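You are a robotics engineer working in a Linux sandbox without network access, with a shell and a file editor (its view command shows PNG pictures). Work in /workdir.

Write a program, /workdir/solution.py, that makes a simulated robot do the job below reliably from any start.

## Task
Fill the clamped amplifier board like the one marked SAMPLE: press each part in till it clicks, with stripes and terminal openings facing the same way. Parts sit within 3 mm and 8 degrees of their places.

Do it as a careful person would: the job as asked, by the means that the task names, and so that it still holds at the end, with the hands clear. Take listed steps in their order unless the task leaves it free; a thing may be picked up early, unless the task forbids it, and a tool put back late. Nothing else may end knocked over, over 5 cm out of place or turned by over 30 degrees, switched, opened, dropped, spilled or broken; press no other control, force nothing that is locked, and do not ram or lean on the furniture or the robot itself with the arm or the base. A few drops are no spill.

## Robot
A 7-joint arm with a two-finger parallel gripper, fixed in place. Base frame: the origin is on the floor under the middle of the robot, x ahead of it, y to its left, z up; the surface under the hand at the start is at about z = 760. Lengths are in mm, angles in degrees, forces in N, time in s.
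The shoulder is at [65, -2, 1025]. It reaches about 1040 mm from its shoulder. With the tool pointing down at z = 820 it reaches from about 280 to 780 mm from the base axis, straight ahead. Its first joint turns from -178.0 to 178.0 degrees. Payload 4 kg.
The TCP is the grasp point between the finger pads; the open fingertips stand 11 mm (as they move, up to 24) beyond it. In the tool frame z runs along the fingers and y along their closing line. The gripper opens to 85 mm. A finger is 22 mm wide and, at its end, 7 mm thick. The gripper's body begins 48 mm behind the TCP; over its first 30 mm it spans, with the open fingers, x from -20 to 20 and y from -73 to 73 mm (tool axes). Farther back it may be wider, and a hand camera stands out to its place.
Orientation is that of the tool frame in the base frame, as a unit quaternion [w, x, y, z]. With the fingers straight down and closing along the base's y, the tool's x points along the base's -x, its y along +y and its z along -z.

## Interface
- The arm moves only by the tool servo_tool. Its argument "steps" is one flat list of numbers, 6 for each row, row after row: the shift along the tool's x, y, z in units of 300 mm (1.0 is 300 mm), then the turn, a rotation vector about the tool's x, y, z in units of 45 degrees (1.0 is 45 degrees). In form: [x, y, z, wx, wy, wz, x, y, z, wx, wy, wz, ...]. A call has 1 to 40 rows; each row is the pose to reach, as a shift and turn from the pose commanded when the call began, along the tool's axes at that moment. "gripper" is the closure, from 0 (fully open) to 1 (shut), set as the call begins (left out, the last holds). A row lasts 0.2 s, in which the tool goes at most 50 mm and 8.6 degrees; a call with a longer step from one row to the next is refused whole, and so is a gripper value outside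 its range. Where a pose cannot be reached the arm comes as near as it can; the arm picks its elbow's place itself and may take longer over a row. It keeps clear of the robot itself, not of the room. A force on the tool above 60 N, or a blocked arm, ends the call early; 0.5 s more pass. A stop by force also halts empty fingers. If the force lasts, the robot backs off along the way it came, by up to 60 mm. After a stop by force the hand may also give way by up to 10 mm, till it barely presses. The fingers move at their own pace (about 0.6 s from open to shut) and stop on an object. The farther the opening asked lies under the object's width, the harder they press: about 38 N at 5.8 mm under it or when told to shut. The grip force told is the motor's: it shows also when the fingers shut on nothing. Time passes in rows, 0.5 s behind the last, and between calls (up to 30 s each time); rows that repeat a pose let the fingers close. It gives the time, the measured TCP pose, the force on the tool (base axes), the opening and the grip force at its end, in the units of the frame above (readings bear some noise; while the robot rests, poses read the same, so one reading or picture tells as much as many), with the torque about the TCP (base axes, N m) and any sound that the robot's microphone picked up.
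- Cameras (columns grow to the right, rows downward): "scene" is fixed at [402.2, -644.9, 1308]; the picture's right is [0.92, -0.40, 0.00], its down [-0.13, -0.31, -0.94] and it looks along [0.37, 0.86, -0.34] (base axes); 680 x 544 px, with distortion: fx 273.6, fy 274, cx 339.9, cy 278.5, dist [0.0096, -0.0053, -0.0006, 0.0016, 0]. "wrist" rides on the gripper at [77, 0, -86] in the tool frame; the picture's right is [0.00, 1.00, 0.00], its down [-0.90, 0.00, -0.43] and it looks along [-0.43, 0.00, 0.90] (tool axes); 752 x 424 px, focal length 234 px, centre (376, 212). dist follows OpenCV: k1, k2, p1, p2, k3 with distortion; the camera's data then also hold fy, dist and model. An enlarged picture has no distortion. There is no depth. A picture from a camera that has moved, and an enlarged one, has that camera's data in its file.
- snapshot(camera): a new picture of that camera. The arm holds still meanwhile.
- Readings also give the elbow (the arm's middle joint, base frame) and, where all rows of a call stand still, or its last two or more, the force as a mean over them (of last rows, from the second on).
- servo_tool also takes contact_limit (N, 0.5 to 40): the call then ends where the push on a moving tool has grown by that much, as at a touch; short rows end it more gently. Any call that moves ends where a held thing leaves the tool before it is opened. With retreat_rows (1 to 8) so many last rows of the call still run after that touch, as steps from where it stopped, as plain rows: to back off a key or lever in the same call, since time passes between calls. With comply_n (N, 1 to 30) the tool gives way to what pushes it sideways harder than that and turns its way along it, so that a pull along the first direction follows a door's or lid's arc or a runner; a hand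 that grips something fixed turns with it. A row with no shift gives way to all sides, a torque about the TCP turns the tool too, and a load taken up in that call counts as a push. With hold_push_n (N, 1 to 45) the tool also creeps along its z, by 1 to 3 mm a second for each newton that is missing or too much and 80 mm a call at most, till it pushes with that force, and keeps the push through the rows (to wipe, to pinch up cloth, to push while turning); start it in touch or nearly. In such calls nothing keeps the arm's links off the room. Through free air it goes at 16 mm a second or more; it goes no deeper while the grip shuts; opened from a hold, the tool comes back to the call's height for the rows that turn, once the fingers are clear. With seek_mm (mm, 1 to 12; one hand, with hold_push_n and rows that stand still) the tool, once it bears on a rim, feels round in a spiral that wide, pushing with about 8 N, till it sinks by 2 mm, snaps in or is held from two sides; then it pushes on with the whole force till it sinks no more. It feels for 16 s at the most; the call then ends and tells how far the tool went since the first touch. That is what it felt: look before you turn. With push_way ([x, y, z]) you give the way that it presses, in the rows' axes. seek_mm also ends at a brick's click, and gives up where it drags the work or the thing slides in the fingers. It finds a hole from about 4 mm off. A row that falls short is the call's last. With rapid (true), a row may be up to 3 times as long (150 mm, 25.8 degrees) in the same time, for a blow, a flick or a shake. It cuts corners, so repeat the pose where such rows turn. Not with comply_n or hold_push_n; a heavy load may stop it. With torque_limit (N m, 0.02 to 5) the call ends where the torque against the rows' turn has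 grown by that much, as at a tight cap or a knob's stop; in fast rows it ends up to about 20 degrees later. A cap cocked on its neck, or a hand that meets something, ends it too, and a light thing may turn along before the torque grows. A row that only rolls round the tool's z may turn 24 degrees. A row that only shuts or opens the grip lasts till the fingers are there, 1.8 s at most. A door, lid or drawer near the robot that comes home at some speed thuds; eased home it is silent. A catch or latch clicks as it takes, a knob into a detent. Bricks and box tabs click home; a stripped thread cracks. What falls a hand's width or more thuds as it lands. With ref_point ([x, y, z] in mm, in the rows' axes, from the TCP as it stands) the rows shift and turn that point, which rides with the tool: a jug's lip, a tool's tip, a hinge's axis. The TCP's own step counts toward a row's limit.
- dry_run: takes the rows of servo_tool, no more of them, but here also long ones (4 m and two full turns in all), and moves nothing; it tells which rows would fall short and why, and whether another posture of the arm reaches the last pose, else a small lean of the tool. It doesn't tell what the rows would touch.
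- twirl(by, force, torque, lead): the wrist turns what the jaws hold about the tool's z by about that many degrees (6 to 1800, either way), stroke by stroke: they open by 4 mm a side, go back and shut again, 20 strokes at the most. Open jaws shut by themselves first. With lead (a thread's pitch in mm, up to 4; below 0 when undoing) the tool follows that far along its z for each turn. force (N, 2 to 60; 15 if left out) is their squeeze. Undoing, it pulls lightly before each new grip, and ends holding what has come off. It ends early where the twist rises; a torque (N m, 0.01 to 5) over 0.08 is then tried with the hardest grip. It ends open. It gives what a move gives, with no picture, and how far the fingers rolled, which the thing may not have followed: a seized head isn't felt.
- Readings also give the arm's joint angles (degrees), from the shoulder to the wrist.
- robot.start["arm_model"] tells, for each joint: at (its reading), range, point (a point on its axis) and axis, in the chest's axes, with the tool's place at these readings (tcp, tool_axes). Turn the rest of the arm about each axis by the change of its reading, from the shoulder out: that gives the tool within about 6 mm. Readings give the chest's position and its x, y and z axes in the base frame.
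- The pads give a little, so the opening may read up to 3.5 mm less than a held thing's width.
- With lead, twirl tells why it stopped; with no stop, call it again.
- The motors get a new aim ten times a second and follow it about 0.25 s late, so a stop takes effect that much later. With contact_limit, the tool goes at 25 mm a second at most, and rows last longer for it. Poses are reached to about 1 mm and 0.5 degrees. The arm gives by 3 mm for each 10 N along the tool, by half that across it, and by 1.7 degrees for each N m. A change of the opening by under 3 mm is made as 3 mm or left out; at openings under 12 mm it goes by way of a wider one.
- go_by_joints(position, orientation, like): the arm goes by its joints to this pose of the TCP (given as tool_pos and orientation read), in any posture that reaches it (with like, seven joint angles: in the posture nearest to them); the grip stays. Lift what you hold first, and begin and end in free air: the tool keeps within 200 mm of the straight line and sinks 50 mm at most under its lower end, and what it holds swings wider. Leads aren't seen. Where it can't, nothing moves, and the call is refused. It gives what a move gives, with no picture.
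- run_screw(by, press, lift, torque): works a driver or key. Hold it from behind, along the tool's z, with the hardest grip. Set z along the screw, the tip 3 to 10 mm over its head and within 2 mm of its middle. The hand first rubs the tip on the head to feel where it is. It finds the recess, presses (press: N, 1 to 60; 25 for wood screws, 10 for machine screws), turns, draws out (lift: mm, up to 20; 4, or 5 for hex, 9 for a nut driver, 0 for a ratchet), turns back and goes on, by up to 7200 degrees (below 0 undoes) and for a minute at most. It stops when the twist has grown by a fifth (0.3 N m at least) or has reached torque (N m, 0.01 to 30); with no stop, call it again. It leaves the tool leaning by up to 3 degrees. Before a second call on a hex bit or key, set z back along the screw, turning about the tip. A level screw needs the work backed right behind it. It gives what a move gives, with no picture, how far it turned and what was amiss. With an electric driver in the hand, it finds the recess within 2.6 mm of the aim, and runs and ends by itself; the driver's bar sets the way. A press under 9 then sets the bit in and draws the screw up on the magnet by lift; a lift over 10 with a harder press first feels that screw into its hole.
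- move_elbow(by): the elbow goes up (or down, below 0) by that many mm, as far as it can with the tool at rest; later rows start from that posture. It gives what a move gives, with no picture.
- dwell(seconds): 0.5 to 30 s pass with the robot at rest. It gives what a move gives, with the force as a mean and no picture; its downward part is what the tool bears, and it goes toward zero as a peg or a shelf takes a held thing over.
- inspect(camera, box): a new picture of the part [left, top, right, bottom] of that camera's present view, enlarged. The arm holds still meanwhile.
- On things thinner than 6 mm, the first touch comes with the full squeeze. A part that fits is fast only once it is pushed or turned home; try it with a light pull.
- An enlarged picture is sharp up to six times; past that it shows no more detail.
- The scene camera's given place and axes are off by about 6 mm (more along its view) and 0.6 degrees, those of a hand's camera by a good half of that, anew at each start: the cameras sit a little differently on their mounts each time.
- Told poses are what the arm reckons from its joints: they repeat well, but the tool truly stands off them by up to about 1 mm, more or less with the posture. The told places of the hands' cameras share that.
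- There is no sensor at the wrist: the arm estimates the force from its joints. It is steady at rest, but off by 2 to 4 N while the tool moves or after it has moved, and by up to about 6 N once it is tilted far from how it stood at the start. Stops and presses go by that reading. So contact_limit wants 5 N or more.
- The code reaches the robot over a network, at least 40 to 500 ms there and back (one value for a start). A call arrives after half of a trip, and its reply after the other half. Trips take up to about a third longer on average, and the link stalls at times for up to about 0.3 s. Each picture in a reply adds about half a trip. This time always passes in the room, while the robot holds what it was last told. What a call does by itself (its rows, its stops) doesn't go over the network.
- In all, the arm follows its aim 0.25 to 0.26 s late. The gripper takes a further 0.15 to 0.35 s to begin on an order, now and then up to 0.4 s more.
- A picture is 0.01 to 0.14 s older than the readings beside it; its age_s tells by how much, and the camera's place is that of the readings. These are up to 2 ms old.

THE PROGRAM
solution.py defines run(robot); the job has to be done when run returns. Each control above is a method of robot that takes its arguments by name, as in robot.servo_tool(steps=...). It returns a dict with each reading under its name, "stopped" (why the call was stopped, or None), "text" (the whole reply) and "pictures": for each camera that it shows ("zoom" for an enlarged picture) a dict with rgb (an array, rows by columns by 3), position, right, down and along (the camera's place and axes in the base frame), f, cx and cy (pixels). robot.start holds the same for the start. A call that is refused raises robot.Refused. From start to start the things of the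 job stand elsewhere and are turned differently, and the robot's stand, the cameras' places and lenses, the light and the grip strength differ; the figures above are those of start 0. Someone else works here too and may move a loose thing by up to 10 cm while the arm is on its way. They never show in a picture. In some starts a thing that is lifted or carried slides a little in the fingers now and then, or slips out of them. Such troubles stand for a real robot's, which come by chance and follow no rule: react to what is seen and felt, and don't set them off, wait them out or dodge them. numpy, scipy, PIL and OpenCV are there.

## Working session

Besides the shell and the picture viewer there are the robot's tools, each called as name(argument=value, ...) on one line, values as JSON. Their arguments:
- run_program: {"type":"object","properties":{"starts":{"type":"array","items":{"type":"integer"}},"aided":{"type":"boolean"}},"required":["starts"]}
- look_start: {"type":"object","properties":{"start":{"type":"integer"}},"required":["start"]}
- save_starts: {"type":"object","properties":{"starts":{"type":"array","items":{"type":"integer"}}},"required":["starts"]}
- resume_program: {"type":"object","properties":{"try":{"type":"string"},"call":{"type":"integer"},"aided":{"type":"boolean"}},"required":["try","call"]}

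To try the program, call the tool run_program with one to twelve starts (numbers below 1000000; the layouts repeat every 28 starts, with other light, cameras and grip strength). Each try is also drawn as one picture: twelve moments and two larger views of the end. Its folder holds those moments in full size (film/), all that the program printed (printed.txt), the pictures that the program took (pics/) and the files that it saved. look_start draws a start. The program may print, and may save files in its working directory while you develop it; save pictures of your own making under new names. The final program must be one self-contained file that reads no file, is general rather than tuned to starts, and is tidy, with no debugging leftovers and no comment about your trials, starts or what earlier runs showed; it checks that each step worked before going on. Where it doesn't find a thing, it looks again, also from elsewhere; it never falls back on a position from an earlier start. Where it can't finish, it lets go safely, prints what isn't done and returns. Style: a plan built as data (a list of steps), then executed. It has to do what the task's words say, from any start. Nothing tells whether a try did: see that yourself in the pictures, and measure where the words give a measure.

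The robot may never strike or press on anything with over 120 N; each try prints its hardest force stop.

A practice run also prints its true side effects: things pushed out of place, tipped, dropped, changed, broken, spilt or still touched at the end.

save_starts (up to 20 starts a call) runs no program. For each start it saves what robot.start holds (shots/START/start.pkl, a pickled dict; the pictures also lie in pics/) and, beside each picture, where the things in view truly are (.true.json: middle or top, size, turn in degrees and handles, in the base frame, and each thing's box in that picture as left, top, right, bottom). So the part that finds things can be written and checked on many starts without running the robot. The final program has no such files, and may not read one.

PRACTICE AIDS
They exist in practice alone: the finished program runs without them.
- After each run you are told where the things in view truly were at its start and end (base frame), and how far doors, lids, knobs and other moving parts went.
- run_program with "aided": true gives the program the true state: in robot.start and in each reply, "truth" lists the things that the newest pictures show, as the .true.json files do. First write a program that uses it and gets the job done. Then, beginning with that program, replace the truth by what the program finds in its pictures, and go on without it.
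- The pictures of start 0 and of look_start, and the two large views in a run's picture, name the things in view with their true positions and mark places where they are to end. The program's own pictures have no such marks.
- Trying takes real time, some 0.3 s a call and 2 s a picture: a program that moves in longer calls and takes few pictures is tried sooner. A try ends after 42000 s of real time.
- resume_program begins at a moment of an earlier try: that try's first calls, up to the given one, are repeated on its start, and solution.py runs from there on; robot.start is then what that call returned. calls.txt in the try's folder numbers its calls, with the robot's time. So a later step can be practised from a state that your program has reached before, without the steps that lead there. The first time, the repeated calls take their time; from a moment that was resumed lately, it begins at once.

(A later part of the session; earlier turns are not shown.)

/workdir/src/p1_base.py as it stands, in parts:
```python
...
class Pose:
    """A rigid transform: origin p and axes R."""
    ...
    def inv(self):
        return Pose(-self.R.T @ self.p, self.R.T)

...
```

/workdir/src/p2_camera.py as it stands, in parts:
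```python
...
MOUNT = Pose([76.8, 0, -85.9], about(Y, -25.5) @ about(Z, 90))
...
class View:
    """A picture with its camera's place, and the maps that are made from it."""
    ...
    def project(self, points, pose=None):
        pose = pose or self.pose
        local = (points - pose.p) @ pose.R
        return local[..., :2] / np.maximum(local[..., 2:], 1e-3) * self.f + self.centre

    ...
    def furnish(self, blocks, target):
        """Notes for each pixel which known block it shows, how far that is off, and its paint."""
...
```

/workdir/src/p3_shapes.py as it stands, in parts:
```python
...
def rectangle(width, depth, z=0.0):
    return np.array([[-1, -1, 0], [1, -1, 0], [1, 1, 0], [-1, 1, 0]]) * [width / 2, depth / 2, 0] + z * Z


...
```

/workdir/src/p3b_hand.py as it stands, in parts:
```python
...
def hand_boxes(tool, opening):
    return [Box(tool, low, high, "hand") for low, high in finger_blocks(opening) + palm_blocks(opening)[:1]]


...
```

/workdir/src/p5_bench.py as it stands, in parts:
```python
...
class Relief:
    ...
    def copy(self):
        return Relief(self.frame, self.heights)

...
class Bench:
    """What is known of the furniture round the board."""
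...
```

```bash
cd /workdir && cat src/p4_fit.py src/p5_bench.py
```

```text
# ---------------------------------------------------------------- fitting shapes to pictures


def edge_sight(edges, facing):
    """Which edge samples show, and which lie on the outline; facing gives cosines with the way to the camera."""
    first, second = facing(edges[:, 6:9]), facing(edges[:, 9:12])
    outline = first * second < 0
    shown = np.where(edges[:, 12] == OUTLINE, outline, np.maximum(first, second) > 0.12 * ~outline)
    return shown & (facing(edges[:, 14:17]) > edges[:, 17]), outline


def edge_offsets(view, edges, pose, reach):
    """Finds the picture's edges near a shape's own: points, picture normals, offsets in mm and weights."""
    way = unit(pose.inv() @ view.pose.p - edges[:, :3])
    shown, outline = edge_sight(edges, lambda columns: (way * columns).sum(1))
    points = pose @ edges[:, :3]
    uv = view.project(points)
    along = view.project(points + edges[:, 3:6] @ pose.R.T) - uv
    scale = view.scale(pose.p)
    shown &= view.inside(uv, reach * scale + 3) & ~view.hidden(points) & (np.hypot(*along.T) > 0.25 * scale)
    points, uv, along = points[shown], uv[shown], unit(along[shown])
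    normal = along[:, ::-1] * [1, -1]
    step = max(0.5, reach * scale / 10)
    offsets = np.arange(-12, 13) * step
    spots = uv[:, None] + offsets[:, None] * normal[:, None]
    profile = sum(sample(view.tone, spots + side * along[:, None]) for side in (-0.3 * scale, 0, 0.3 * scale)) / 3
    gap = max(1, int(round(1.0 / step)))
    slope = np.zeros(profile.shape[:2])
    slope[:, gap:-gap] = np.linalg.norm(profile[:, 2 * gap:] - profile[:, :-2 * gap], axis=-1)
    peak = (slope > np.roll(slope, 1, 1)) & (slope >= np.roll(slope, -1, 1))
    peak[:, :gap + 1] = peak[:, -gap - 1:] = False
    worth = peak * slope / (slope + 0.15) * np.exp(-(offsets / scale / reach) ** 2)
    best = worth.argmax(1).clip(1, len(offsets) - 2)
    before, here, after = (slope[np.arange(len(best)), best + k] for k in (-1, 0, 1))
    found = offsets[best] + step * (0.5 * (before - after) / np.minimum(before - 2 * here + after, -1e-6)).clip(-1, 1)
    weight = edges[shown, 13] * np.where(outline[shown], 1.0, 0.6)
    return points, normal, found / scale, weight, (worth.max(1) > 0) * here ** 2 / (here ** 2 + 0.07 ** 2)


def refine(shape, pose, views, slack=(3, 3, 3, 15, 15, 15), axes=np.eye(3), pivot=Z * 0, reaches=(1.5, 1, 0.7, 0.5, 0.5)):
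    """Pulls a shape onto the edges in the pictures; slack is the doubt in its shifts and turns along the axes.

    Returns the pose and the share of its edges that were found.
    """
    start, stiffness, share = pose, np.kron(np.eye(2), axes.T) / np.array(slack, float)[:, None], 0.0
    for reach in reaches:
        centre = pose @ pivot
        rows = [stiffness]
        sides = [stiffness @ np.r_[start @ pivot - centre, rotvec(start.R @ pose.R.T)]]
        found = total = 1e-6
        for view in views:
            points, normal, offset, weight, strength = edge_offsets(view, shape.edges, pose, reach)
            base = view.project(points)
            slopes = np.stack([((view.project(points + 0.1 * axis) - base) * normal).sum(1) for axis in np.eye(3)], 1)
            slopes /= 0.1 * view.scale(pose.p)
            trust = strength / (1 + (offset / (0.4 * reach)) ** 2)
            root = np.sqrt(weight * trust / 4) / (0.4 * reach)
            rows.append(root[:, None] * np.hstack([slopes, np.radians(np.cross(points - centre, slopes))]))
            sides.append(root * offset)
            found += (weight * strength * np.exp(-(offset / 0.6) ** 2)).sum()
            total += weight.sum()
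        step = np.linalg.lstsq(np.vstack(rows), np.concatenate(sides), rcond=None)[0]
        pose, share = Pose(centre, pose.R).nudged(step) @ Pose(-pivot), found / total * (total > 1)
    return pose, share


def rate(shape, R, p, views, narrow=False):
    """How well a shape explains the pictures in each of many poses.

    Returns the evidence, for comparing these poses, and the match, which is near 1 for a true find.
    """
    skin, edges = shape.skin, shape.edges
    R, paint = R.astype(np.float32), skin[:, 7].astype(int)
    sums = np.zeros((6, len(R)))
    for view in views:
        axes = view.pose.R.T.astype(np.float32) @ R
        origin = ((p - view.pose.p) @ view.pose.R).astype(np.float32)
        way = -unit(((origin + axes @ skin[:, :3].mean(0))[:, None] @ axes)[:, 0])

        def pixels(pose, point):
            x, y, z = ((axes[:, k] @ point.T + origin[:, k, None])[pose] for k in range(3))
            x, y = x / z, y / z
            u, v = (x * view.f + view.centre[0]).astype(int), (y * view.f + view.centre[1]).astype(int)
            within = (u >= 0) & (u < view.size[0]) & (v >= 0) & (v < view.size[1])
            index = (v * view.size[0] + u) * within
            return x, y, index, within & (view.depth.ravel()[index] > z - 2.5)

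        facing = way @ skin[:, 3:6].T
        which = np.nonzero(facing > 0.15)
        _, _, index, shown = pixels(which, skin[:, :3])
        weight = facing[which] * skin[which[1], 6]
        value = view.paints.reshape(-1, len(PAINTS))[index, paint[which[1]]]
        sums[:3] += [np.bincount(which[0], weight * term, len(R)) for term in (shown * value, shown, 1)]

        which = np.nonzero(edge_sight(edges, lambda columns: way @ columns.T)[0])
        x, y, index, shown = pixels(which, edges[:, :3])
        along_x, along_y, along_z = ((axes[:, k] @ edges[:, 3:6].T)[which] for k in range(3))
        du, dv = along_x - x * along_z, along_y - y * along_z
        length = np.hypot(du, dv) + 1e-6
        cos, sin = view.edges[narrow].reshape(-1, 2)[index].T
        value = np.maximum(((dv * dv - du * du) * cos - 2 * du * dv * sin) / length ** 2, -0.2)
        weight = edges[which[1], 13] * np.minimum(length, 1)
        sums[3:] += [np.bincount(which[0], weight * term, len(R)) for term in (shown * value, shown, 1)]
    painted, seen_area, area, lined, seen_length, length = sums + 1e-6
    evidence = (painted * 0.15 + lined - 0.25 * seen_length) / len(views)
    return evidence, 0.4 * painted / (0.75 * seen_area + 0.25 * area) + 0.8 * lined / (0.75 * seen_length + 0.25 * length)


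# ---------------------------------------------------------------- the bench and the parts on it

BOARD_LEVEL, FOAM_LEVEL, PLATE_LEVEL = 21.6, 14.0, 5.0
BOARD_SIZE, FOAM_SIZE = (210.0, 140.0), (236.0, 173.0)


class Relief:
    """Heights of things on a 1 mm grid that lies along the board's axes."""

    CORNER, SIZE = np.array([-480, -400]), np.array([1240, 860])

    def __init__(self, frame, heights):
        self.frame, self.heights = frame, np.full(self.SIZE[::-1], heights, np.float32)

    def copy(self):
        return Relief(self.frame, self.heights)

    def cells(self, points):
        flat = (points[..., :2] - self.frame.p[:2]) @ self.frame.R[:2, :2] - self.CORNER
        return np.clip(np.round(flat).astype(int), 0, self.SIZE - 1)

    def at(self, points):
        cells = self.cells(points)
        return self.heights[cells[..., 1], cells[..., 0]]

    def add_block(self, block):
        cover = np.zeros(self.heights.shape, np.uint8)
        cv2.fillConvexPoly(cover, cv2.convexHull(self.cells(block.corners()).astype(np.int32)), 1)
        np.maximum(self.heights, block.top(), out=self.heights, where=cover > 0)

    def add_points(self, points):
        cells = self.cells(points)
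        np.maximum.at(self.heights, (cells[:, 1], cells[:, 0]), points[:, 2])

    def grown(self, radius):
        """With all things wider by that many mm, or narrower."""
        return Relief(self.frame, (cv2.dilate if radius > 0 else cv2.erode)(self.heights, disc(abs(radius))))


class Part:
    """A part as last seen."""

    def __init__(self, kind, pose, score=1.0):
        self.kind, self.pose, self.score = kind, pose, score

    @property
    def centre(self):
        return self.pose @ self.kind.middle

    def overlaps(self, other):
        mine, theirs = self.kind.box(self.pose), other.kind.box(other.pose)
        return min(mine.distance(other.centre), theirs.distance(self.centre)) < 1.5


class Bench:
    """What is known of the furniture round the board."""

    def __init__(self, board, foam, edge):
        self.board, self.table = board, board.p[2] - BOARD_LEVEL
        self.base = board.at_height(self.table)
        self.foam = foam.at_height(self.table + FOAM_LEVEL)
        self.edge = edge
        half = np.array(FOAM_SIZE) / 2
        self.blocks = [Box(self.base, [-700, edge, -30], [900, 600, 0], "table"),
                       Box(self.foam, [*-half, -FOAM_LEVEL], [*half, 0], "foam"),
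                       Box(self.base, [-118, -95, 0], [118, 73, PLATE_LEVEL], "dark"),
                       Box(self.base, [-113, -50, 0], [113, 50, BOARD_LEVEL - 0.3], "dark"),
                       Box(self.base, [-100, -65, 0], [100, 65, BOARD_LEVEL - 0.3], "dark"),
                       Box(board, [-105, -70, -1.6], [105, 70, 0], "red")]
        self.relief = Relief(board, self.table)
        for block in self.blocks[1:]:
            self.relief.add_block(block)
        self.support = self.relief.grown(-2)
        self.pots = [Box(board @ Pose([x, y, 0]), [-r, -r, 0], [r, r, top], "metal")
                     for x, y in ((56, -40), (88, -40)) for r, top in ((7, 9), (3, 20.5))]

    def drop(self, kind, R, centres):
        """Origins of a part that is let down onto the furniture with these axes over these points."""
        hull = (kind.cloud - kind.middle) @ np.swapaxes(R, 1, 2) + centres[:, None]
        gaps = self.support.at(hull) - hull[..., 2]
        sunk = (R[:, 2, 2] > 0.9) & (self.support.at(centres) > self.table + 10)
        gaps[:, kind.cloud[:, 2] < 0] -= 99 * sunk[:, None]
        return centres + gaps.max(1)[:, None] * Z - R @ kind.middle

    def spots(self, kind, views, low, high):
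        """Places between two corners of the board's frame where the part's main paint shows, best first."""
        points = self.base @ np.stack([*np.meshgrid(*map(np.arange, low, high, (2, 2))), ], -1).dot(np.eye(2, 3))
        points[..., 2] = self.support.at(points) + kind.depth * 0.65
        votes = count = 0
        for view in views:
            shown = view.shows(points)
            paint = blur(view.paints[..., PAINTS.index(kind.paint)].clip(0, 1), 0.25 * kind.depth * view.zoom)
            votes, count = votes + shown * sample(paint, view.project(points)), count + shown
        votes = votes / (count + 0.5)
        peaks = (votes == ndimage.maximum_filter(votes, int(kind.depth / 2) | 3)) & (votes > 0.08)
        return points[peaks][np.argsort(-votes[peaks])][:30]

    def guesses(self, kind, spot, views):
        """Scores, axes and origins of the likeliest ways in which the part may rest near a spot."""
        rests = kind.rests()
        if self.support.at(spot) < self.table + 10 and kind.pin:
            rests = rests[rests[:, 2, 2] < 0.9]
        R = (about(Z, np.arange(0, 360, 20))[:, None] @ rests).reshape(-1, 3, 3)
        shifts = np.vstack([circle(0.2 * kind.width, 4), np.zeros(3)])
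        R, centres = R.repeat(len(shifts), 0), np.tile(spot + shifts, (len(R), 1))
        p = self.drop(kind, R, centres)
        scores = rate(kind.rough, R, p, views)[0]
        chosen = []
        for index in np.argsort(-scores)[:150]:
            if all(np.trace(R[index].T @ R[other]) < 2.2 for other in chosen) and len(chosen) < 6:
                chosen.append(index)
        return scores[chosen], R[chosen], p[chosen]

    def climb(self, kind, R, p, views, count=60):
        """Improves several poses at once by random steps; returns the best part."""
        rng = np.random.default_rng(0)
        for size in (1.0, 0.8, 0.6, 0.45, 0.3, 0.2):
            noise = rng.normal(size=(len(R), count, 6)) * size
            noise[:, :count // 2, 2:4] = noise[:, 0] = 0
            leaning = rot((noise[..., 2:5] * [16, 16, 12]).reshape(-1, 3))
            rolled = about(Z, noise[..., 5].ravel() * 25 * kind.round)
            axes = leaning @ R.repeat(count, 0) @ rolled
            centres = (p + R @ kind.middle).repeat(count, 0) + noise[..., :2].reshape(-1, 2) @ np.eye(2, 3) * 3
            origins = self.drop(kind, axes, centres)
            scores = rate(kind.rough, axes, origins, views, size < 0.5)[0].reshape(len(R), count)
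            best = scores.argmax(1) + count * np.arange(len(R))
            best = best[np.argsort(-scores.max(1))][:6 if size > 0.7 else 3]
            R, p = axes[best], origins[best]
        return self.polish(kind, [Pose(*pair) for pair in zip(p, R)], views)

    def settled(self, kind, pose):
        """The nearest pose in which the part rests flat."""
        up = pose.R[2]
        if kind.round and abs(up[2]) < 0.7:
            down = unit(up * [1, 1, 0])
        else:
            down = np.sign(up) * (np.abs(up) == np.abs(up).max())
        R = rot(shortest_turn(pose.R @ down, Z)) @ pose.R
        return Pose(self.drop(kind, R[None], (pose @ kind.middle)[None])[0], R)

    def polish(self, kind, poses, views):
        """Fits the poses and their look-alikes to the edges; returns the best as a part."""
        def best(options):
            R, p = np.array([pose.R for pose in options]), np.array([pose.p for pose in options])
            evidence, match = rate(kind.fine, R, p, views, True)
            afloat = np.abs(self.drop(kind, R, p + R @ kind.middle) - p)[:, 2]
            askew = np.array([angle_between(pose, self.settled(kind, pose)) for pose in options])
            doubt = 0.3 * ramp(afloat, 1, 5) + 0.06 * ramp(askew, 0.5, 3)
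            index = (evidence - doubt * np.abs(evidence)).argmax()
            return options[index], match[index] - doubt[index]

        def fits(pose):
            flat = self.settled(kind, pose)
            rolling = kind.round and abs(flat.R[2, 2]) < 0.5
            axes = about(Z, heading(flat.R[:, 2]))
            return [refine(kind.fine, pose, views, pivot=kind.middle)[0],
                    refine(kind.fine, flat, views, (3, 3, 0.1, 15 if rolling else 0.01, 0.01, 15), axes, kind.middle)[0]]
        pose, _ = best(poses + [fit for pose in poses for fit in fits(pose)])
        twin, _ = best([pose @ twin for twin in kind.twins])
        pose, score = best([pose, twin, *fits(twin)])
        return Part(kind, pose, score)

    def find(self, wanted, views, low, high, known=()):
        """Looks for the wanted kinds of parts between two corners of the board's frame."""
        found = []
        for kind in (kind for kind in KINDS if kind in wanted):
            leads = []
            for spot in self.spots(kind, views, low, high):
                if all(part.kind.box(part.pose).distance(spot) > 1 for part in [*known, *found] if part.score > SURE):
                    near = sorted((view for view in views if view.shows(spot, 15)), key=lambda view: -view.scale(spot))[:5]
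                    if len(near) > 1:
                        leads.append((near, *self.guesses(kind, spot, near)))
            leads.sort(key=lambda lead: -lead[1][0])
            mine = []
            for near, scores, R, p in leads[:wanted.count(kind) + 5]:
                lead = Part(kind, Pose(p[0], R[0]))
                sure = [part for part in mine if part.score > SURE]
                if len(sure) >= wanted.count(kind) and scores[0] < 0.85 * leads[wanted.count(kind) - 1][1][0]:
                    break
                if not any(lead.overlaps(part) for part in sure):
                    part = self.climb(kind, R, p, near)
                    if not any(part.overlaps(other) and other.score > part.score for other in mine):
                        mine = [other for other in mine if not part.overlaps(other)] + [part]
            found += mine
        parts, left = [], list(wanted)
        for part in sorted(found, key=lambda part: -part.score):
            if part.score > LIKELY and part.kind in left and not any(map(part.overlaps, [*known, *parts])):
                parts.append(part)
                left.remove(part.kind)
        self.spare = [p for p in found if p not in parts]
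        return parts


SURE, LIKELY = 0.6, 0.3
```

```bash
cd /workdir && cat src/p5b_setup.py src/p6_eyes.py dev/ex5.py dev/ld.py dev/build.sh; ls runs shots
```

```text
# ---------------------------------------------------------------- finding the furniture

TABLE_GUESS = 760.0


def outline(width, depth):
    shape = Shape(4.0)
    shape.mark(rectangle(width, depth), Z)
    return shape.finish()


def white_balance(view):
    """Gains that make the bright, pale table neutral."""
    colours = blur(view.raw.astype(np.float32), 2).reshape(-1, 3)
    pale = colours[(colours.min(1) > 0.8 * colours.max(1)) & (colours.max(1) < 245)]
    table = np.median(pale[pale[:, 1] >= np.percentile(pale[:, 1], 70)], 0)
    return table[1] / table


def slabs(view, colour, z, size):
    """Poses of the level slabs of about that size whose colour shows in the picture, x along their length."""
    grid = Pose([-1100, -1100, z]) @ (2.0 * np.indices((1100, 1100)).T @ np.eye(2, 3))
    ahead = (grid - view.pose.p) @ view.pose.R[:, 2] > 10
    mask = colour(sample(blur(view.rgb, 0.7), view.project(grid))) & ahead
    mask = morph(morph(mask, cv2.MORPH_CLOSE, 6), cv2.MORPH_OPEN, 3)
    found = []
    for contour in cv2.findContours(mask.astype(np.uint8), cv2.RETR_EXTERNAL, cv2.CHAIN_APPROX_NONE)[0]:
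        middle, sides, turn = cv2.minAreaRect(contour)
        if np.abs(2 * np.sort(sides)[::-1] / size - 1).max() < 0.2 and cv2.contourArea(contour) > 0.5 * np.prod(sides):
            found.append(Pose([*(2 * np.array(middle) - 1100), z], about(Z, turn + 90 * (sides[0] < sides[1]))))
    return found


def facing_along(pose, way):
    """The slab's pose, turned half round if its x points against that way."""
    return pose if pose.R[:, 0] @ way > 0 else pose @ Pose(R=about(Z, 180))


def match_holes(view, board):
    """Pixels of the board's holes in a picture, and the holes' numbers."""
    scale, red = view.scale(board.p), view.rgb[..., 0]
    around = cv2.morphologyEx(red, cv2.MORPH_CLOSE, np.ones((int(5 * scale) | 1,) * 2))
    _, _, stats, centres = cv2.connectedComponentsWithStats((red < 0.5 * around).astype(np.uint8))
    area = stats[:, 4] / scale ** 2
    pixels = centres[(area > 3) & (area < 30) & (stats[:, 4] > 0.4 * stats[:, 2] * stats[:, 3])
                     & view.inside(centres, 4 * scale)] + 0.5
    spots = board.inv() @ view.ground(pixels, board.p[2])
    pairs = np.zeros(0, int)
    for turn, stretch in product(np.arange(-5, 6), (0.97, 1, 1.03)):
        shifts = (HOLES - stretch * (spots @ about(Z, turn))[:, None]).reshape(-1, 3)
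        near = np.flatnonzero(np.abs(shifts).max(1) < 20)
        if len(near):
            group = max(cKDTree(shifts[near]).query_ball_point(shifts[near], 1.5), key=len)
            pairs = max(pairs, near[group], key=len)
    spot, hole = np.divmod(pairs, len(HOLES))
    return pixels[spot], hole


def calibrate(views, board):
    """How the camera really sits on its mount, and the board's pose, from pictures of the board's holes."""
    matches = [(view, *match_holes(view, board)) for view in views]
    matches = [match for match in matches if len(match[2]) >= 12]
    if len(matches) < 5:
        raise Trouble("the board's holes are not to be seen")

    def poses(x):
        return Pose().nudged(x[:6]), board.nudged(np.r_[x[6:9], 0, 0, x[9]])

    def misfit(x):
        correction, placed = poses(x)
        terms = [x[:6] / [4, 4, 4, 0.5, 0.5, 0.5]]
        for (view, pixels, holes), slip in zip(matches, x[10:].reshape(-1, 6)):
            seen = view.project(placed @ HOLES[holes], view.tool.nudged(slip) @ MOUNT @ correction)
            terms += [(seen - pixels).ravel() / view.scale(placed.p) / 0.15, slip / [0.3, 0.3, 0.3, 0.05, 0.05, 0.05]]
        return np.concatenate(terms)
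    return poses(least_squares(misfit, np.zeros(10 + 6 * len(matches)), loss="soft_l1").x)


def table_edge(board, views):
    """Where the table ends in front, as y in the board's frame."""
    ys = np.arange(-100, -260, -1.0)
    points = board @ np.stack(np.broadcast_arrays(np.arange(150, 400, 5.0), ys[:, None], -BOARD_LEVEL), -1)
    light = sum(sample(view.rgb[..., 1], view.project(points)) * view.shows(points) for view in views)
    light = np.median(light / np.maximum(sum(view.shows(points) for view in views), 1), axis=1)
    return ys[np.argmax(np.r_[light[:-1] < 0.6 * np.percentile(light[:40], 70), True])]


def find_slots(view, foam):
    """The open slots in the foam, as their middles and lengths."""
    step = 0.25
    xs, ys = (np.arange(6 - size / 2, size / 2 - 6, step) for size in FOAM_SIZE)
    points = foam @ np.stack(np.broadcast_arrays(xs, ys[:, None], 0), -1)
    top = sample(view.rgb, view.project(points))
    red, clear = top[..., 0], view.shows(points, 4)
    around = cv2.morphologyEx(red, cv2.MORPH_CLOSE, np.ones((29, 1)))
    _, _, stats, centres = cv2.connectedComponentsWithStats(((red < 0.68 * around) & clear).astype(np.uint8))
    slots = []
    for (left, upper, length, width, area), centre in zip(stats[1:], centres[1:]):
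        window = np.s_[max(upper - 10, 0):upper + width + 10, max(left - 10, 0):left + length + 10]
        rim = np.ones(red[window].shape, bool)
        rim[5:-5, 5:-5] = False
        if 7 < length * step < 32 and 2 < area / length * step < 4.2 and width * step < 5 \
                and (pink(top[window]) & clear[window])[rim].mean() > 0.93:
            slots.append((foam @ [xs[0] + centre[0] * step, ys[0] + centre[1] * step, 0], length * step))
    return slots


def read_sample(views, frame):
    """For each place, the kind of part on the sample and its pose on the board, and how well they match."""
    result = []
    for place in PLACES:
        options = []
        for kind, turn in product(place.kinds, (0, 180) if place.kinds[0].keyed else (0,)):
            seat = place.at @ Pose(R=about(Z, turn))
            pose = refine(kind.fine, frame @ seat, views, (1.5, 1.5, 1, 0.01, 0.01, 0.01))[0]
            evidence, match = rate(kind.fine, pose.R[None], pose.p[None], views, True)
            options.append((evidence[0], match[0], kind, seat))
        result.append(max(options, key=lambda option: option[0])[1:])
    return result


def clutter_relief(bench, views, parts):
    """The furniture, and all space behind and beside the foam that the pictures do not show to be empty."""
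    step, ceiling = 3, 150
    xs, ys, zs = np.arange(-330, 700, step), np.arange(bench.edge + 8, 400, step), np.arange(2, ceiling, 5.0)
    grid = bench.base @ np.stack(np.broadcast_arrays(xs, ys[:, None], 0.0), -1)
    beyond = bench.foam.inv() @ grid - [*np.divide(FOAM_SIZE, 2), 0]
    doubtful = (beyond[..., :2].max(-1) > 6) & ((ys[:, None] > 80) | (xs > 150))
    columns = np.nonzero(doubtful)
    voxels = grid[columns][:, None] + zs[:, None] * Z
    needed = np.tile(np.where(zs < 40, 2, 1), (len(voxels), 1))
    for view in views:
        left = np.nonzero(needed > 0)
        uv = view.project(voxels[left])
        u, v = np.clip(uv, 0, view.size - 1).astype(int).T
        needed[left] -= view.inside(uv) & view.bare[v, u] & (view.backdrop[v, u] != "hand")
    for part in parts:
        near = np.linalg.norm(voxels[:, 0] - part.centre, axis=1) < 60
        needed[near] *= part.kind.box(part.pose).distance(voxels[near] * [1, 1, 0] + part.centre * Z) > 5
    heights = np.zeros(doubtful.shape, np.float32)
    heights[columns] = (np.cumprod(needed > 0, axis=1) * (zs + 4)).max(1)
    heights = cv2.morphologyEx(heights, cv2.MORPH_OPEN, np.ones((2, 2)))
    heights[heights > ceiling - 5] = 260
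    relief = bench.relief.copy()
    relief.add_points(grid.reshape(-1, 3) + heights.reshape(-1, 1) * Z)
    relief.heights = cv2.morphologyEx(relief.heights, cv2.MORPH_CLOSE, np.ones((step, step)))
    return relief


# ---------------------------------------------------------------- looking

TRAVEL = 105.0


class Hand:
    """The arm with its camera, moving over the bench."""

    def __init__(self, robot):
        self.robot, self.arm = robot, Arm(robot)
        self.correction, self.balance = Pose(), 1.0
        self.bench = self.obstacles = None
        self.table = TABLE_GUESS

    def picture(self, target=None, half=None, blocks=()):
        """A picture from where the camera is, enlarged to `half` mm round the target."""
        if target is None:
            return View(self.robot.snapshot(camera="wrist")["pictures"]["wrist"], self.correction, self.balance)
        local = (self.arm.pose @ MOUNT @ self.correction).inv() @ target
        size = np.array([WIDTH, HEIGHT])
        reach = np.round(size / 2 * np.clip(half * FOCAL / max(local[2], 1) / (HEIGHT / 2), 1 / 6, 1))
        middle = np.round(np.clip(local[:2] / max(local[2], 1) * FOCAL + size / 2, reach, size - reach))
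        box = np.r_[middle - reach, middle + reach].astype(int).tolist()
        view = View(self.robot.inspect(camera="wrist", box=box)["pictures"]["zoom"], self.correction, self.balance)
        self.arm.adjust(view.tool)
        furniture = self.bench.blocks + self.bench.pots if self.bench else []
        return view.furnish([*furniture, *blocks, *hand_boxes(view.tool, self.arm.opening)], target)

    def clear(self, tool, opening=85.0, gap=8.0):
        """Whether the hand keeps that far above all obstacles."""
        points = np.vstack(undersides(tool.R, opening)) + tool.p
        return self.obstacles is None or (points[:, 2] - self.obstacles.at(points)).min() > gap

    def travel(self, goal, **options):
        """Goes up, over and down to the goal."""
        here = self.arm.aim
        for height in self.table + TRAVEL + np.array([0, 30, 70, 120]):
            over = [pose.at_height(max(height, pose.p[2])) for pose in (here, goal)]
            if all(self.clear(pose, self.arm.opening, 15) for pose in blend(*over)[:-1]):
                break
        legs = [pose for pose, end in zip(over, (here, goal)) if pose.p[2] > end.p[2] + 1]
        self.arm.move(*legs, goal, **options)

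    def viewpoint(self, target, eye):
        """A tool pose that shows the target from about there, with little turning."""
        outward = unit(eye * [1, 1, 0])
        present = swing_twist(self.arm.aim.R)[1]
        for retreat in range(0, 200, 20):
            spot = eye + retreat * (0.5 * Z - outward)
            options = []
            for turn, lean, nod in product(range(-180, 180, 30), (0, 15, 30), (0, 15, -15)):
                R = about(np.cross(outward, Z), lean) @ tool_axes(present + turn, nod)
                tool = Pose(spot - R @ MOUNT.p, R)
                x, y, z = (tool @ MOUNT).inv() @ target
                if z > 0 and abs(x) < 1.05 * z and -0.68 * z < y < 0.02 * z:
                    options.append((abs(turn) + 2 * lean + 2 * abs(nod), tool))
            for _, tool in sorted(options, key=lambda option: option[0])[:25]:
                if tool.p[2] > self.table + 80 and self.clear(tool, gap=20) and self.arm.kinematics.margin(tool) > 8:
                    return tool
        raise Trouble("a place is out of the camera's reach")

    def look(self, target, eye, half, blocks=()):
        goal = self.viewpoint(target, eye)
        if all(self.clear(pose, gap=15) for pose in blend(self.arm.aim, goal)):
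            self.arm.move(goal, gripper=0.0)
        else:
            self.travel(goal, gripper=0.0)
        return self.picture(target, half, blocks)

    def aim_camera(self, eye, turn, lean, roll=0.0):
        """Takes the camera to a point, turned by `turn` from the side away from the robot."""
        R = tool_axes(heading(eye) + 180 + turn, lean) @ about(X, roll)
        goal = Pose(eye - R @ MOUNT.p, R)
        if self.arm.kinematics.margin(goal) < 4:
            return False
        self.arm.move(goal, gripper=0.0)
        return True

    def overview(self):
        """Rough poses of the foam, the board beside it and the sample, from high above."""
        for turn, reach in product((0, -30, 30, -70, 70, -110, 110), (540, 440)):
            azimuth = heading(self.robot.start["tool_pos"]) + turn
            if not self.aim_camera(about(Z, azimuth) @ [reach, 0, self.table + 440], 0, 35):
                continue
            picture = self.robot.snapshot(camera="wrist")["pictures"]["wrist"]
            self.balance = white_balance(View(picture))
            view = View(picture, balance=self.balance)
            foams = slabs(view, pink, self.table + FOAM_LEVEL, FOAM_SIZE)
            boards = slabs(view, crimson, self.table + BOARD_LEVEL, BOARD_SIZE)
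            if foams and len(boards) > 1:
                board, model = sorted(boards, key=lambda pose: np.linalg.norm(pose.p - foams[0].p))[:2]
                return [facing_along(pose, foams[0].p - board.p) for pose in (foams[0], board, model)]
        raise Trouble("the foam and the two boards are not to be seen")

    def learn_bench(self):
        """Measures the camera's mount and the furniture; returns the sample's rough pose."""
        foam, board, model = self.overview()
        views = []
        for turn, lean, roll in ((90, 0, 0), (70, 25, -20), (0, 0, 0), (0, 40, 0), (-20, 20, 25), (-90, 0, 0),
                                 (-90, 45, 0), (-110, -15, 0), (-160, 0, 0)):
            R = tool_axes(heading(board.p) + 180 + turn, lean) @ about(X, roll)
            if self.aim_camera(board.p - 215 * R @ about(Y, -8) @ Z, turn, lean, roll):
                views.append(self.picture(board.p, 105))
        self.correction, board = calibrate(views, board)
        self.table = board.p[2] - BOARD_LEVEL
        self.bench = Bench(board, foam, -300)
        views = [self.look(foam @ [0, y, 0], foam @ [x, y, 240], 125) for x, y in ((-40, -90), (40, -20))]
        self.bench = Bench(board, self.fit_foam(views, (12, 6, 3, 1.5, 1)), table_edge(board, views))
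        return model.at_height(board.p[2])

    def fit_foam(self, views, reaches):
        return refine(outline(*FOAM_SIZE), self.bench.foam, views, (20, 20, 0.01, 0.01, 0.01, 5), reaches=reaches)[0]

    def learn_sample(self, model):
        """The kind and the seat that the sample shows for each place."""
        self.obstacles = Relief(self.bench.board, self.table + 60).grown(0)
        views = [self.look(model @ [x, 0, 10], model @ eye, 70)
                 for x, eye in ((-45, [-45, 0, 230]), (45, [45, 0, 230]), (45, [60, -120, 190]), (-45, [-20, -120, 190]))]
        model = refine(outline(*BOARD_SIZE), model, views, (20, 20, 0.01, 0.01, 0.01, 5), reaches=(10, 5, 3, 1.5, 1))[0]
        readings = [read_sample(views, model @ Pose(R=about(Z, turn))) for turn in (0, 180)]
        return max(readings, key=lambda reading: sum(match for match, _, _ in reading))

    def survey(self, blocks=()):
        """Pictures of all the table round the foam."""
        views = []
        for row, y in enumerate((-120, 0, 120)):
            for x in (-170, -55, 60, 175)[::1 - 2 * (row % 2)]:
                foam = self.bench.foam
                views.append(self.look(foam @ [0.85 * x, 0.8 * y + 10, -10], foam @ [x, y, 225], 130, blocks))
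        return views
import pickle,time
def run(robot):
    h=Hand(robot); log=[]; orig=h.picture; stage=['bench']
    def pic(*a,**k):
        v=orig(*a,**k); log.append(dict(stage=stage[0],rgb=v.raw,f=v.f,centre=v.centre,tool=(v.tool.p,v.tool.R),target=a[0] if a else None,joints=h.arm.joints)); return v
    h.picture=pic
    t=time.time(); model=h.learn_bench(); b=h.bench
    stage[0]='sample'; S=h.learn_sample(model)
    stage[0]='survey'; V=h.survey()
    stage[0]='slots'; v=h.look(b.foam.p,b.foam@[0,0,230],95)
    pk=lambda p:(p.p,p.R)
    pickle.dump(dict(log=log,fix=pk(h.correction),balance=h.balance,board=pk(b.board),foam=pk(b.foam),edge=b.edge,model=pk(model),start={k:robot.start[k] for k in robot.start if k!='pictures'}),open('out.pkl','wb'))
    print(len(log),b.board.p.round(1),round(heading(b.board.R[:,0]),1),(b.board.inv()@b.foam.p).round(1),b.edge,''.join(k.name[0]+('-' if s.R[0,0]<0 else '') for m,k,s in S),round(min(m for m,_,_ in S),2),len(find_slots(v,b.foam)),round(time.time()-t))
import glob as _g
for f in sorted(_g.glob('/workdir/src/p[1-5]*.py'))+['/workdir/dev/dv.py']: exec(compile(open(f).read(),f,'exec'))
NAMES={'red plug fuse':RED_FUSE,'blue plug fuse':BLUE_FUSE,'yellow film capacitor':FILM,'grey terminal block':TERMINAL,'orange relay':RELAY,'copper choke':CHOKE,'slim green capacitor':GREEN_CAN,'slim purple capacitor':PURPLE_CAN,'heat sink':HEAT_SINK,'large black capacitor':BIG_CAN,'ribbed silver knob':KNOB}
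def truth_of(s):
    seen={}
    for f in glob.glob(f'/workdir/shots/{s%28}/pics/*.true.json'):
        for t in json.load(open(f))['things']: seen[tuple(t['centre'])]=t
    return list(seen.values())
WANT=[RED_FUSE,BLUE_FUSE,HEAT_SINK]+[FILM,RELAY,GREEN_CAN,PURPLE_CAN,CHOKE,BIG_CAN,TERMINAL,KNOB]*2
def report(parts,T):
    out=[]
    for p in sorted(parts,key=lambda p:KINDS.index(p.kind)):
        c=p.pose@(Z*(p.kind.height-p.kind.pin)/2); tl=angle(p.pose.R[:,2],Z)
        m=[t for t in T if NAMES.get(t['name']) is p.kind and np.linalg.norm(t['centre']-c)<15]
        e='(no truth)' if not m else 'd=%.1f dt=%.0f'%(np.linalg.norm(m[0]['centre']-c),tl-m[0]['tilt'])
        if p.score<.6 or (not m and p.kind not in (KNOB,BIG_CAN)) or (m and (np.linalg.norm(m[0]['centre']-c)>3 or abs(tl-m[0]['tilt'])>6)): out.append(f'{p.kind.name[:7]} {p.score:.2f} t{tl:.0f} {e}')
    return out
def gallery(parts,V,size=170,n=1):
    ims=[]
    for p in sorted(parts,key=lambda p:KINDS.index(p.kind)):
        for v in sorted([v for v in V if v.shows(p.centre,25)],key=lambda v:-v.scale(p.centre))[:n]:
            k=3; im=overlay(v,p.kind.fine,p.pose,cv2.resize(np.clip(v.rgb[...,::-1],0,255).astype('u1'),None,fx=k,fy=k,interpolation=cv2.INTER_CUBIC),k=k)
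            im=crop(v,im,p.centre,max(p.kind.size)*.6+8,size); cv2.putText(im,f'{p.kind.name[:8]} {p.score:.2f}',(2,12),0,.42,(0,255,255),1); ims.append(im)
    return ims
#!/bin/bash
cd /workdir; cat $(ls src/p*.py | LC_ALL=C sort) "$@" > solution.py; python -c "import ast;ast.parse(open('solution.py').read())"
runs:
003_start4
004_start0
005_start0
006_start2
007_start0
007_start5
008_start0
008_start1
008_start2
008_start3
008_start4
008_start5
009_start0
010_start5
011_start5
012_start5
013_start5
014_start5

shots:
0
1
10
11
12
13
14
15
16
17
18
19
2
20
21
22
23
24
25
26
27
3
4
5
6
7
8
9
```

run_program(starts=[6,20])

```text
start 6: the program ran to its end; ended at 86 s after 64 calls; force stops 0; side effects: none; picture: runs/015_start6/film.png
truly, at the start (base frame, mm): red plug fuse middle [747.0, 135.0, 763.0], turned -39.0 degrees; blue plug fuse middle [657.0, 146.0, 763.0], turned -109.0 degrees; yellow film capacitor middle [435.0, 332.0, 765.0], turned -116.0 degrees; yellow film capacitor middle [496.0, 173.0, 765.0], turned -46.0 degrees; grey terminal block middle [340.0, 321.0, 766.0], turned -75.0 degrees; grey terminal block middle [714.0, 98.0, 766.0], turned 143.0 degrees; orange relay middle [526.0, 246.0, 780.0], turned -135.0 degrees; orange relay middle [421.0, 226.0, 768.0], turned 82.0 degrees; copper choke middle [508.0, 278.0, 780.0], turned 71.0 degrees; copper choke middle [693.0, 178.0, 769.0], turned -66.0 degrees; slim green capacitor middle [535.0, 159.0, 766.0], turned 78.0 degrees; slim green capacitor middle [459.0, 197.0, 766.0], turned -114.0 degrees; slim purple capacitor middle [497.0, 479.0, 766.0], turned -63.0 degrees; slim purple capacitor middle [628.0, 96.0, 766.0], turned -59.0 degrees; heat sink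 middle [729.0, 219.0, 771.0], turned -123.0 degrees; large black capacitor middle [517.0, 412.0, 772.0], turned 135.0 degrees
truly, at the end (base frame, mm): red plug fuse middle [747.0, 135.0, 763.0], turned -39.0 degrees; blue plug fuse middle [657.0, 146.0, 763.0], turned -109.0 degrees; yellow film capacitor middle [435.0, 332.0, 765.0], turned -116.0 degrees; yellow film capacitor middle [496.0, 173.0, 765.0], turned -46.0 degrees; grey terminal block middle [340.0, 321.0, 766.0], turned -75.0 degrees; grey terminal block middle [714.0, 98.0, 766.0], turned 143.0 degrees; orange relay middle [526.0, 246.0, 780.0], turned -135.0 degrees; orange relay middle [421.0, 226.0, 768.0], turned 82.0 degrees; copper choke middle [508.0, 278.0, 780.0], turned 71.0 degrees; copper choke middle [693.0, 178.0, 769.0], turned -66.0 degrees; slim green capacitor middle [535.0, 159.0, 766.0], turned 78.0 degrees; slim green capacitor middle [459.0, 197.0, 766.0], turned -114.0 degrees; slim purple capacitor middle [628.0, 96.0, 766.0], turned -59.0 degrees; heat sink middle [729.0, 219.0, 771.0], turned -123.0 degrees; large black capacitor middle [517.0, 412.0, 772.0], turned 135.0 degrees; large black capacitor middle [598.0, 394.0, 772.0], turned 23.0 degrees
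27 [379.3 471.1 781.6] -45.0 [269.5 -11.8  -7.6] -100.0 l-l-hccrrg-p-p-g-fftrrt-kk -0.23 12 88

start 20: the program ran to its end; ended at 79 s after 59 calls; force stops 0; side effects: none; picture: runs/015_start20/film.png
truly, at the start (base frame, mm): red plug fuse middle [523.0, 101.0, 763.0], turned -119.0 degrees; blue plug fuse middle [543.0, -178.0, 763.0], turned -96.0 degrees; yellow film capacitor middle [661.0, -211.0, 779.0], turned 116.0 degrees; yellow film capacitor middle [533.0, -139.0, 765.0], turned -97.0 degrees; grey terminal block middle [741.0, 22.0, 766.0], turned 35.0 degrees; grey terminal block middle [674.0, -312.0, 766.0], turned -49.0 degrees; orange relay middle [513.0, -271.0, 768.0], turned 114.0 degrees; orange relay middle [615.0, -149.0, 779.0], turned -166.0 degrees; copper choke middle [519.0, -37.0, 769.0], turned 146.0 degrees; copper choke middle [514.0, -181.0, 769.0], turned 64.0 degrees; slim green capacitor middle [738.0, -185.0, 766.0], turned -33.0 degrees; slim green capacitor middle [733.0, -105.0, 766.0], turned -5.0 degrees; slim purple capacitor middle [513.0, -77.0, 766.0], turned 85.0 degrees; slim purple capacitor middle [628.0, -335.0, 766.0], turned -89.0 degrees; heat sink middle [722.0, -297.0, 771.0], turned -151.0 degrees; large black capacitor middle [748.0, -36.0, 772.0], turned 43.0 degrees
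truly, at the end (base frame, mm): red plug fuse middle [523.0, 101.0, 763.0], turned -119.0 degrees; blue plug fuse middle [543.0, -178.0, 763.0], turned -96.0 degrees; yellow film capacitor middle [661.0, -211.0, 779.0], turned 116.0 degrees; yellow film capacitor middle [533.0, -139.0, 765.0], turned -97.0 degrees; grey terminal block middle [741.0, 22.0, 766.0], turned 35.0 degrees; grey terminal block middle [674.0, -312.0, 766.0], turned -49.0 degrees; orange relay middle [513.0, -271.0, 768.0], turned 114.0 degrees; orange relay middle [615.0, -149.0, 779.0], turned -166.0 degrees; copper choke middle [519.0, -37.0, 769.0], turned 146.0 degrees; copper choke middle [514.0, -181.0, 769.0], turned 64.0 degrees; slim green capacitor middle [738.0, -185.0, 766.0], turned -33.0 degrees; slim green capacitor middle [733.0, -105.0, 766.0], turned -5.0 degrees; slim purple capacitor middle [513.0, -77.0, 766.0], turned 85.0 degrees; slim purple capacitor middle [628.0, -335.0, 766.0], turned -89.0 degrees; heat sink middle [722.0, -297.0, 771.0], turned -151.0 degrees; large black capacitor middle [748.0, -36.0, 772.0], turned 43.0 degrees
28 [651.7 115.3 781.6] -90.1 [270.2 -10.9  -7.6] -161.0 ll-hccrrgppgfft-rrtkk -0.26 12 82
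```

```bash
cd /workdir && cat dev/dv.py dev/mont.py; cat > dev/ds.py <<'E'
exec(open('/workdir/dev/ld.py').read())
import os
def load(s):
    f=sorted(glob.glob(f'/workdir/runs/*_start{s}/out.pkl'))
    f=[x for x in f if int(x.split('/')[-2][:3])>=15][-1]
    D=pickle.load(open(f,'rb'))
    D['fix']=Pose(*D['fix']); D['board']=Pose(*D['board']); D['foam']=Pose(*D['foam']); D['model']=Pose(*D['model'])
    D['bench']=Bench(D['board'],D['foam'],D['edge'])
    return D
def mkview(D,e,blocks=(),furn=True):
    told=Pose(*e['tool'])@MOUNT
    pic=dict(rgb=e['rgb'],position=told.p,right=told.R[:,0],down=told.R[:,1],along=told.R[:,2],f=e['f'],cx=e['centre'][0],cy=e['centre'][1])
    v=View(pic,D['fix'],D['balance']); b=D['bench']
    if e['target'] is None: return v
    return v.furnish([*b.blocks,*b.pots,*blocks,*hand_boxes(v.tool,85.)],e['target'])
def views(D,stage,**k): return [mkview(D,e,**k) for e in D['log'] if e['stage']==stage]
def tile(ims,cols,path,scale=1):
    h=max(i.shape[0] for i in ims); w=max(i.shape[1] for i in ims)
    ims=[np.pad(i,((0,h-i.shape[0]),(0,w-i.shape[1]),(0,0))) for i in ims]
    ims+= [np.zeros_like(ims[0])]*(-len(ims)%cols)
    im=np.vstack([np.hstack(ims[i:i+cols]) for i in range(0,len(ims),cols)])
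    cv2.imwrite(path,cv2.resize(im,None,fx=scale,fy=scale,interpolation=cv2.INTER_AREA))
def bgr(v): return np.clip(v.rgb[...,::-1],0,255).astype('u1').copy()
E
cat > /tmp/a.py <<'E'
exec(open('/workdir/dev/ds.py').read())
D=load(6); V=views(D,'sample')
m=D['model']
ims=[]
for v in V:
    im=bgr(v); cv2.polylines(im,[v.project(m@rectangle(210,140)).astype(int)],True,(0,255,0),1); ims.append(im)
for v in views(D,'bench')[-2:]: ims.append(bgr(v))
print([i.shape for i in ims],D['board'].inv()@m.p)
tile(ims,2,'/tmp/o.png',0.8)
E
python /tmp/a.py
```

```text
import sys,pickle,time,json,glob
sys.path.insert(0,'/workdir/dev')
from mont import mont
def overlay(view,shape,pose,img=None,col=(0,255,0),k=1):
    if img is None: img=cv2.resize(view.raw[...,::-1],None,fx=k,fy=k,interpolation=cv2.INTER_CUBIC)
    e=shape.edges; way=unit(pose.inv()@view.pose.p-e[:,:3]); sh,_=edge_sight(e,lambda c:(way*c).sum(1))
    P=pose@e[sh,:3]; P=P[~view.hidden(P)]
    for u,v in view.project(P)*k:
        if 0<=u<img.shape[1] and 0<=v<img.shape[0]: img[int(v),int(u)]=col; img[int(v),max(0,int(u)-1)]=col
    return img
def crop(view,img,p,half_mm,size=260):
    k=img.shape[1]/752
    u,v=view.project(np.array(p))*k; h=half_mm*view.scale(p)*k
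    M=np.array([[size/2/h,0,size/2-u*size/2/h],[0,size/2/h,size/2-v*size/2/h]])
    return cv2.warpAffine(img,M,(size,size),flags=cv2.INTER_LINEAR)
np.set_printoptions(suppress=True,linewidth=200,precision=2)
import sys, cv2, numpy as np
def mont(files,out,cols=2,scale=1.0):
    L=[cv2.imread(f) if isinstance(f,str) else f for f in files]
    if scale!=1: L=[cv2.resize(i,None,fx=scale,fy=scale,interpolation=cv2.INTER_AREA if scale<1 else cv2.INTER_CUBIC) for i in L]
    h=max(i.shape[0] for i in L); w=max(i.shape[1] for i in L)
    rows=(len(L)+cols-1)//cols
    M=np.zeros((rows*h,cols*w,3),np.uint8)
    for k,i in enumerate(L): M[k//cols*h:k//cols*h+i.shape[0],k%cols*w:k%cols*w+i.shape[1]]=i
    cv2.imwrite(out,M)
if __name__=='__main__':
    mont(sys.argv[4:],sys.argv[1],int(sys.argv[2]),float(sys.argv[3]))
[(424, 752, 3), (424, 752, 3), (424, 752, 3), (424, 752, 3), (424, 752, 3), (424, 752, 3)] [-270.86  -33.92    0.  ]
```

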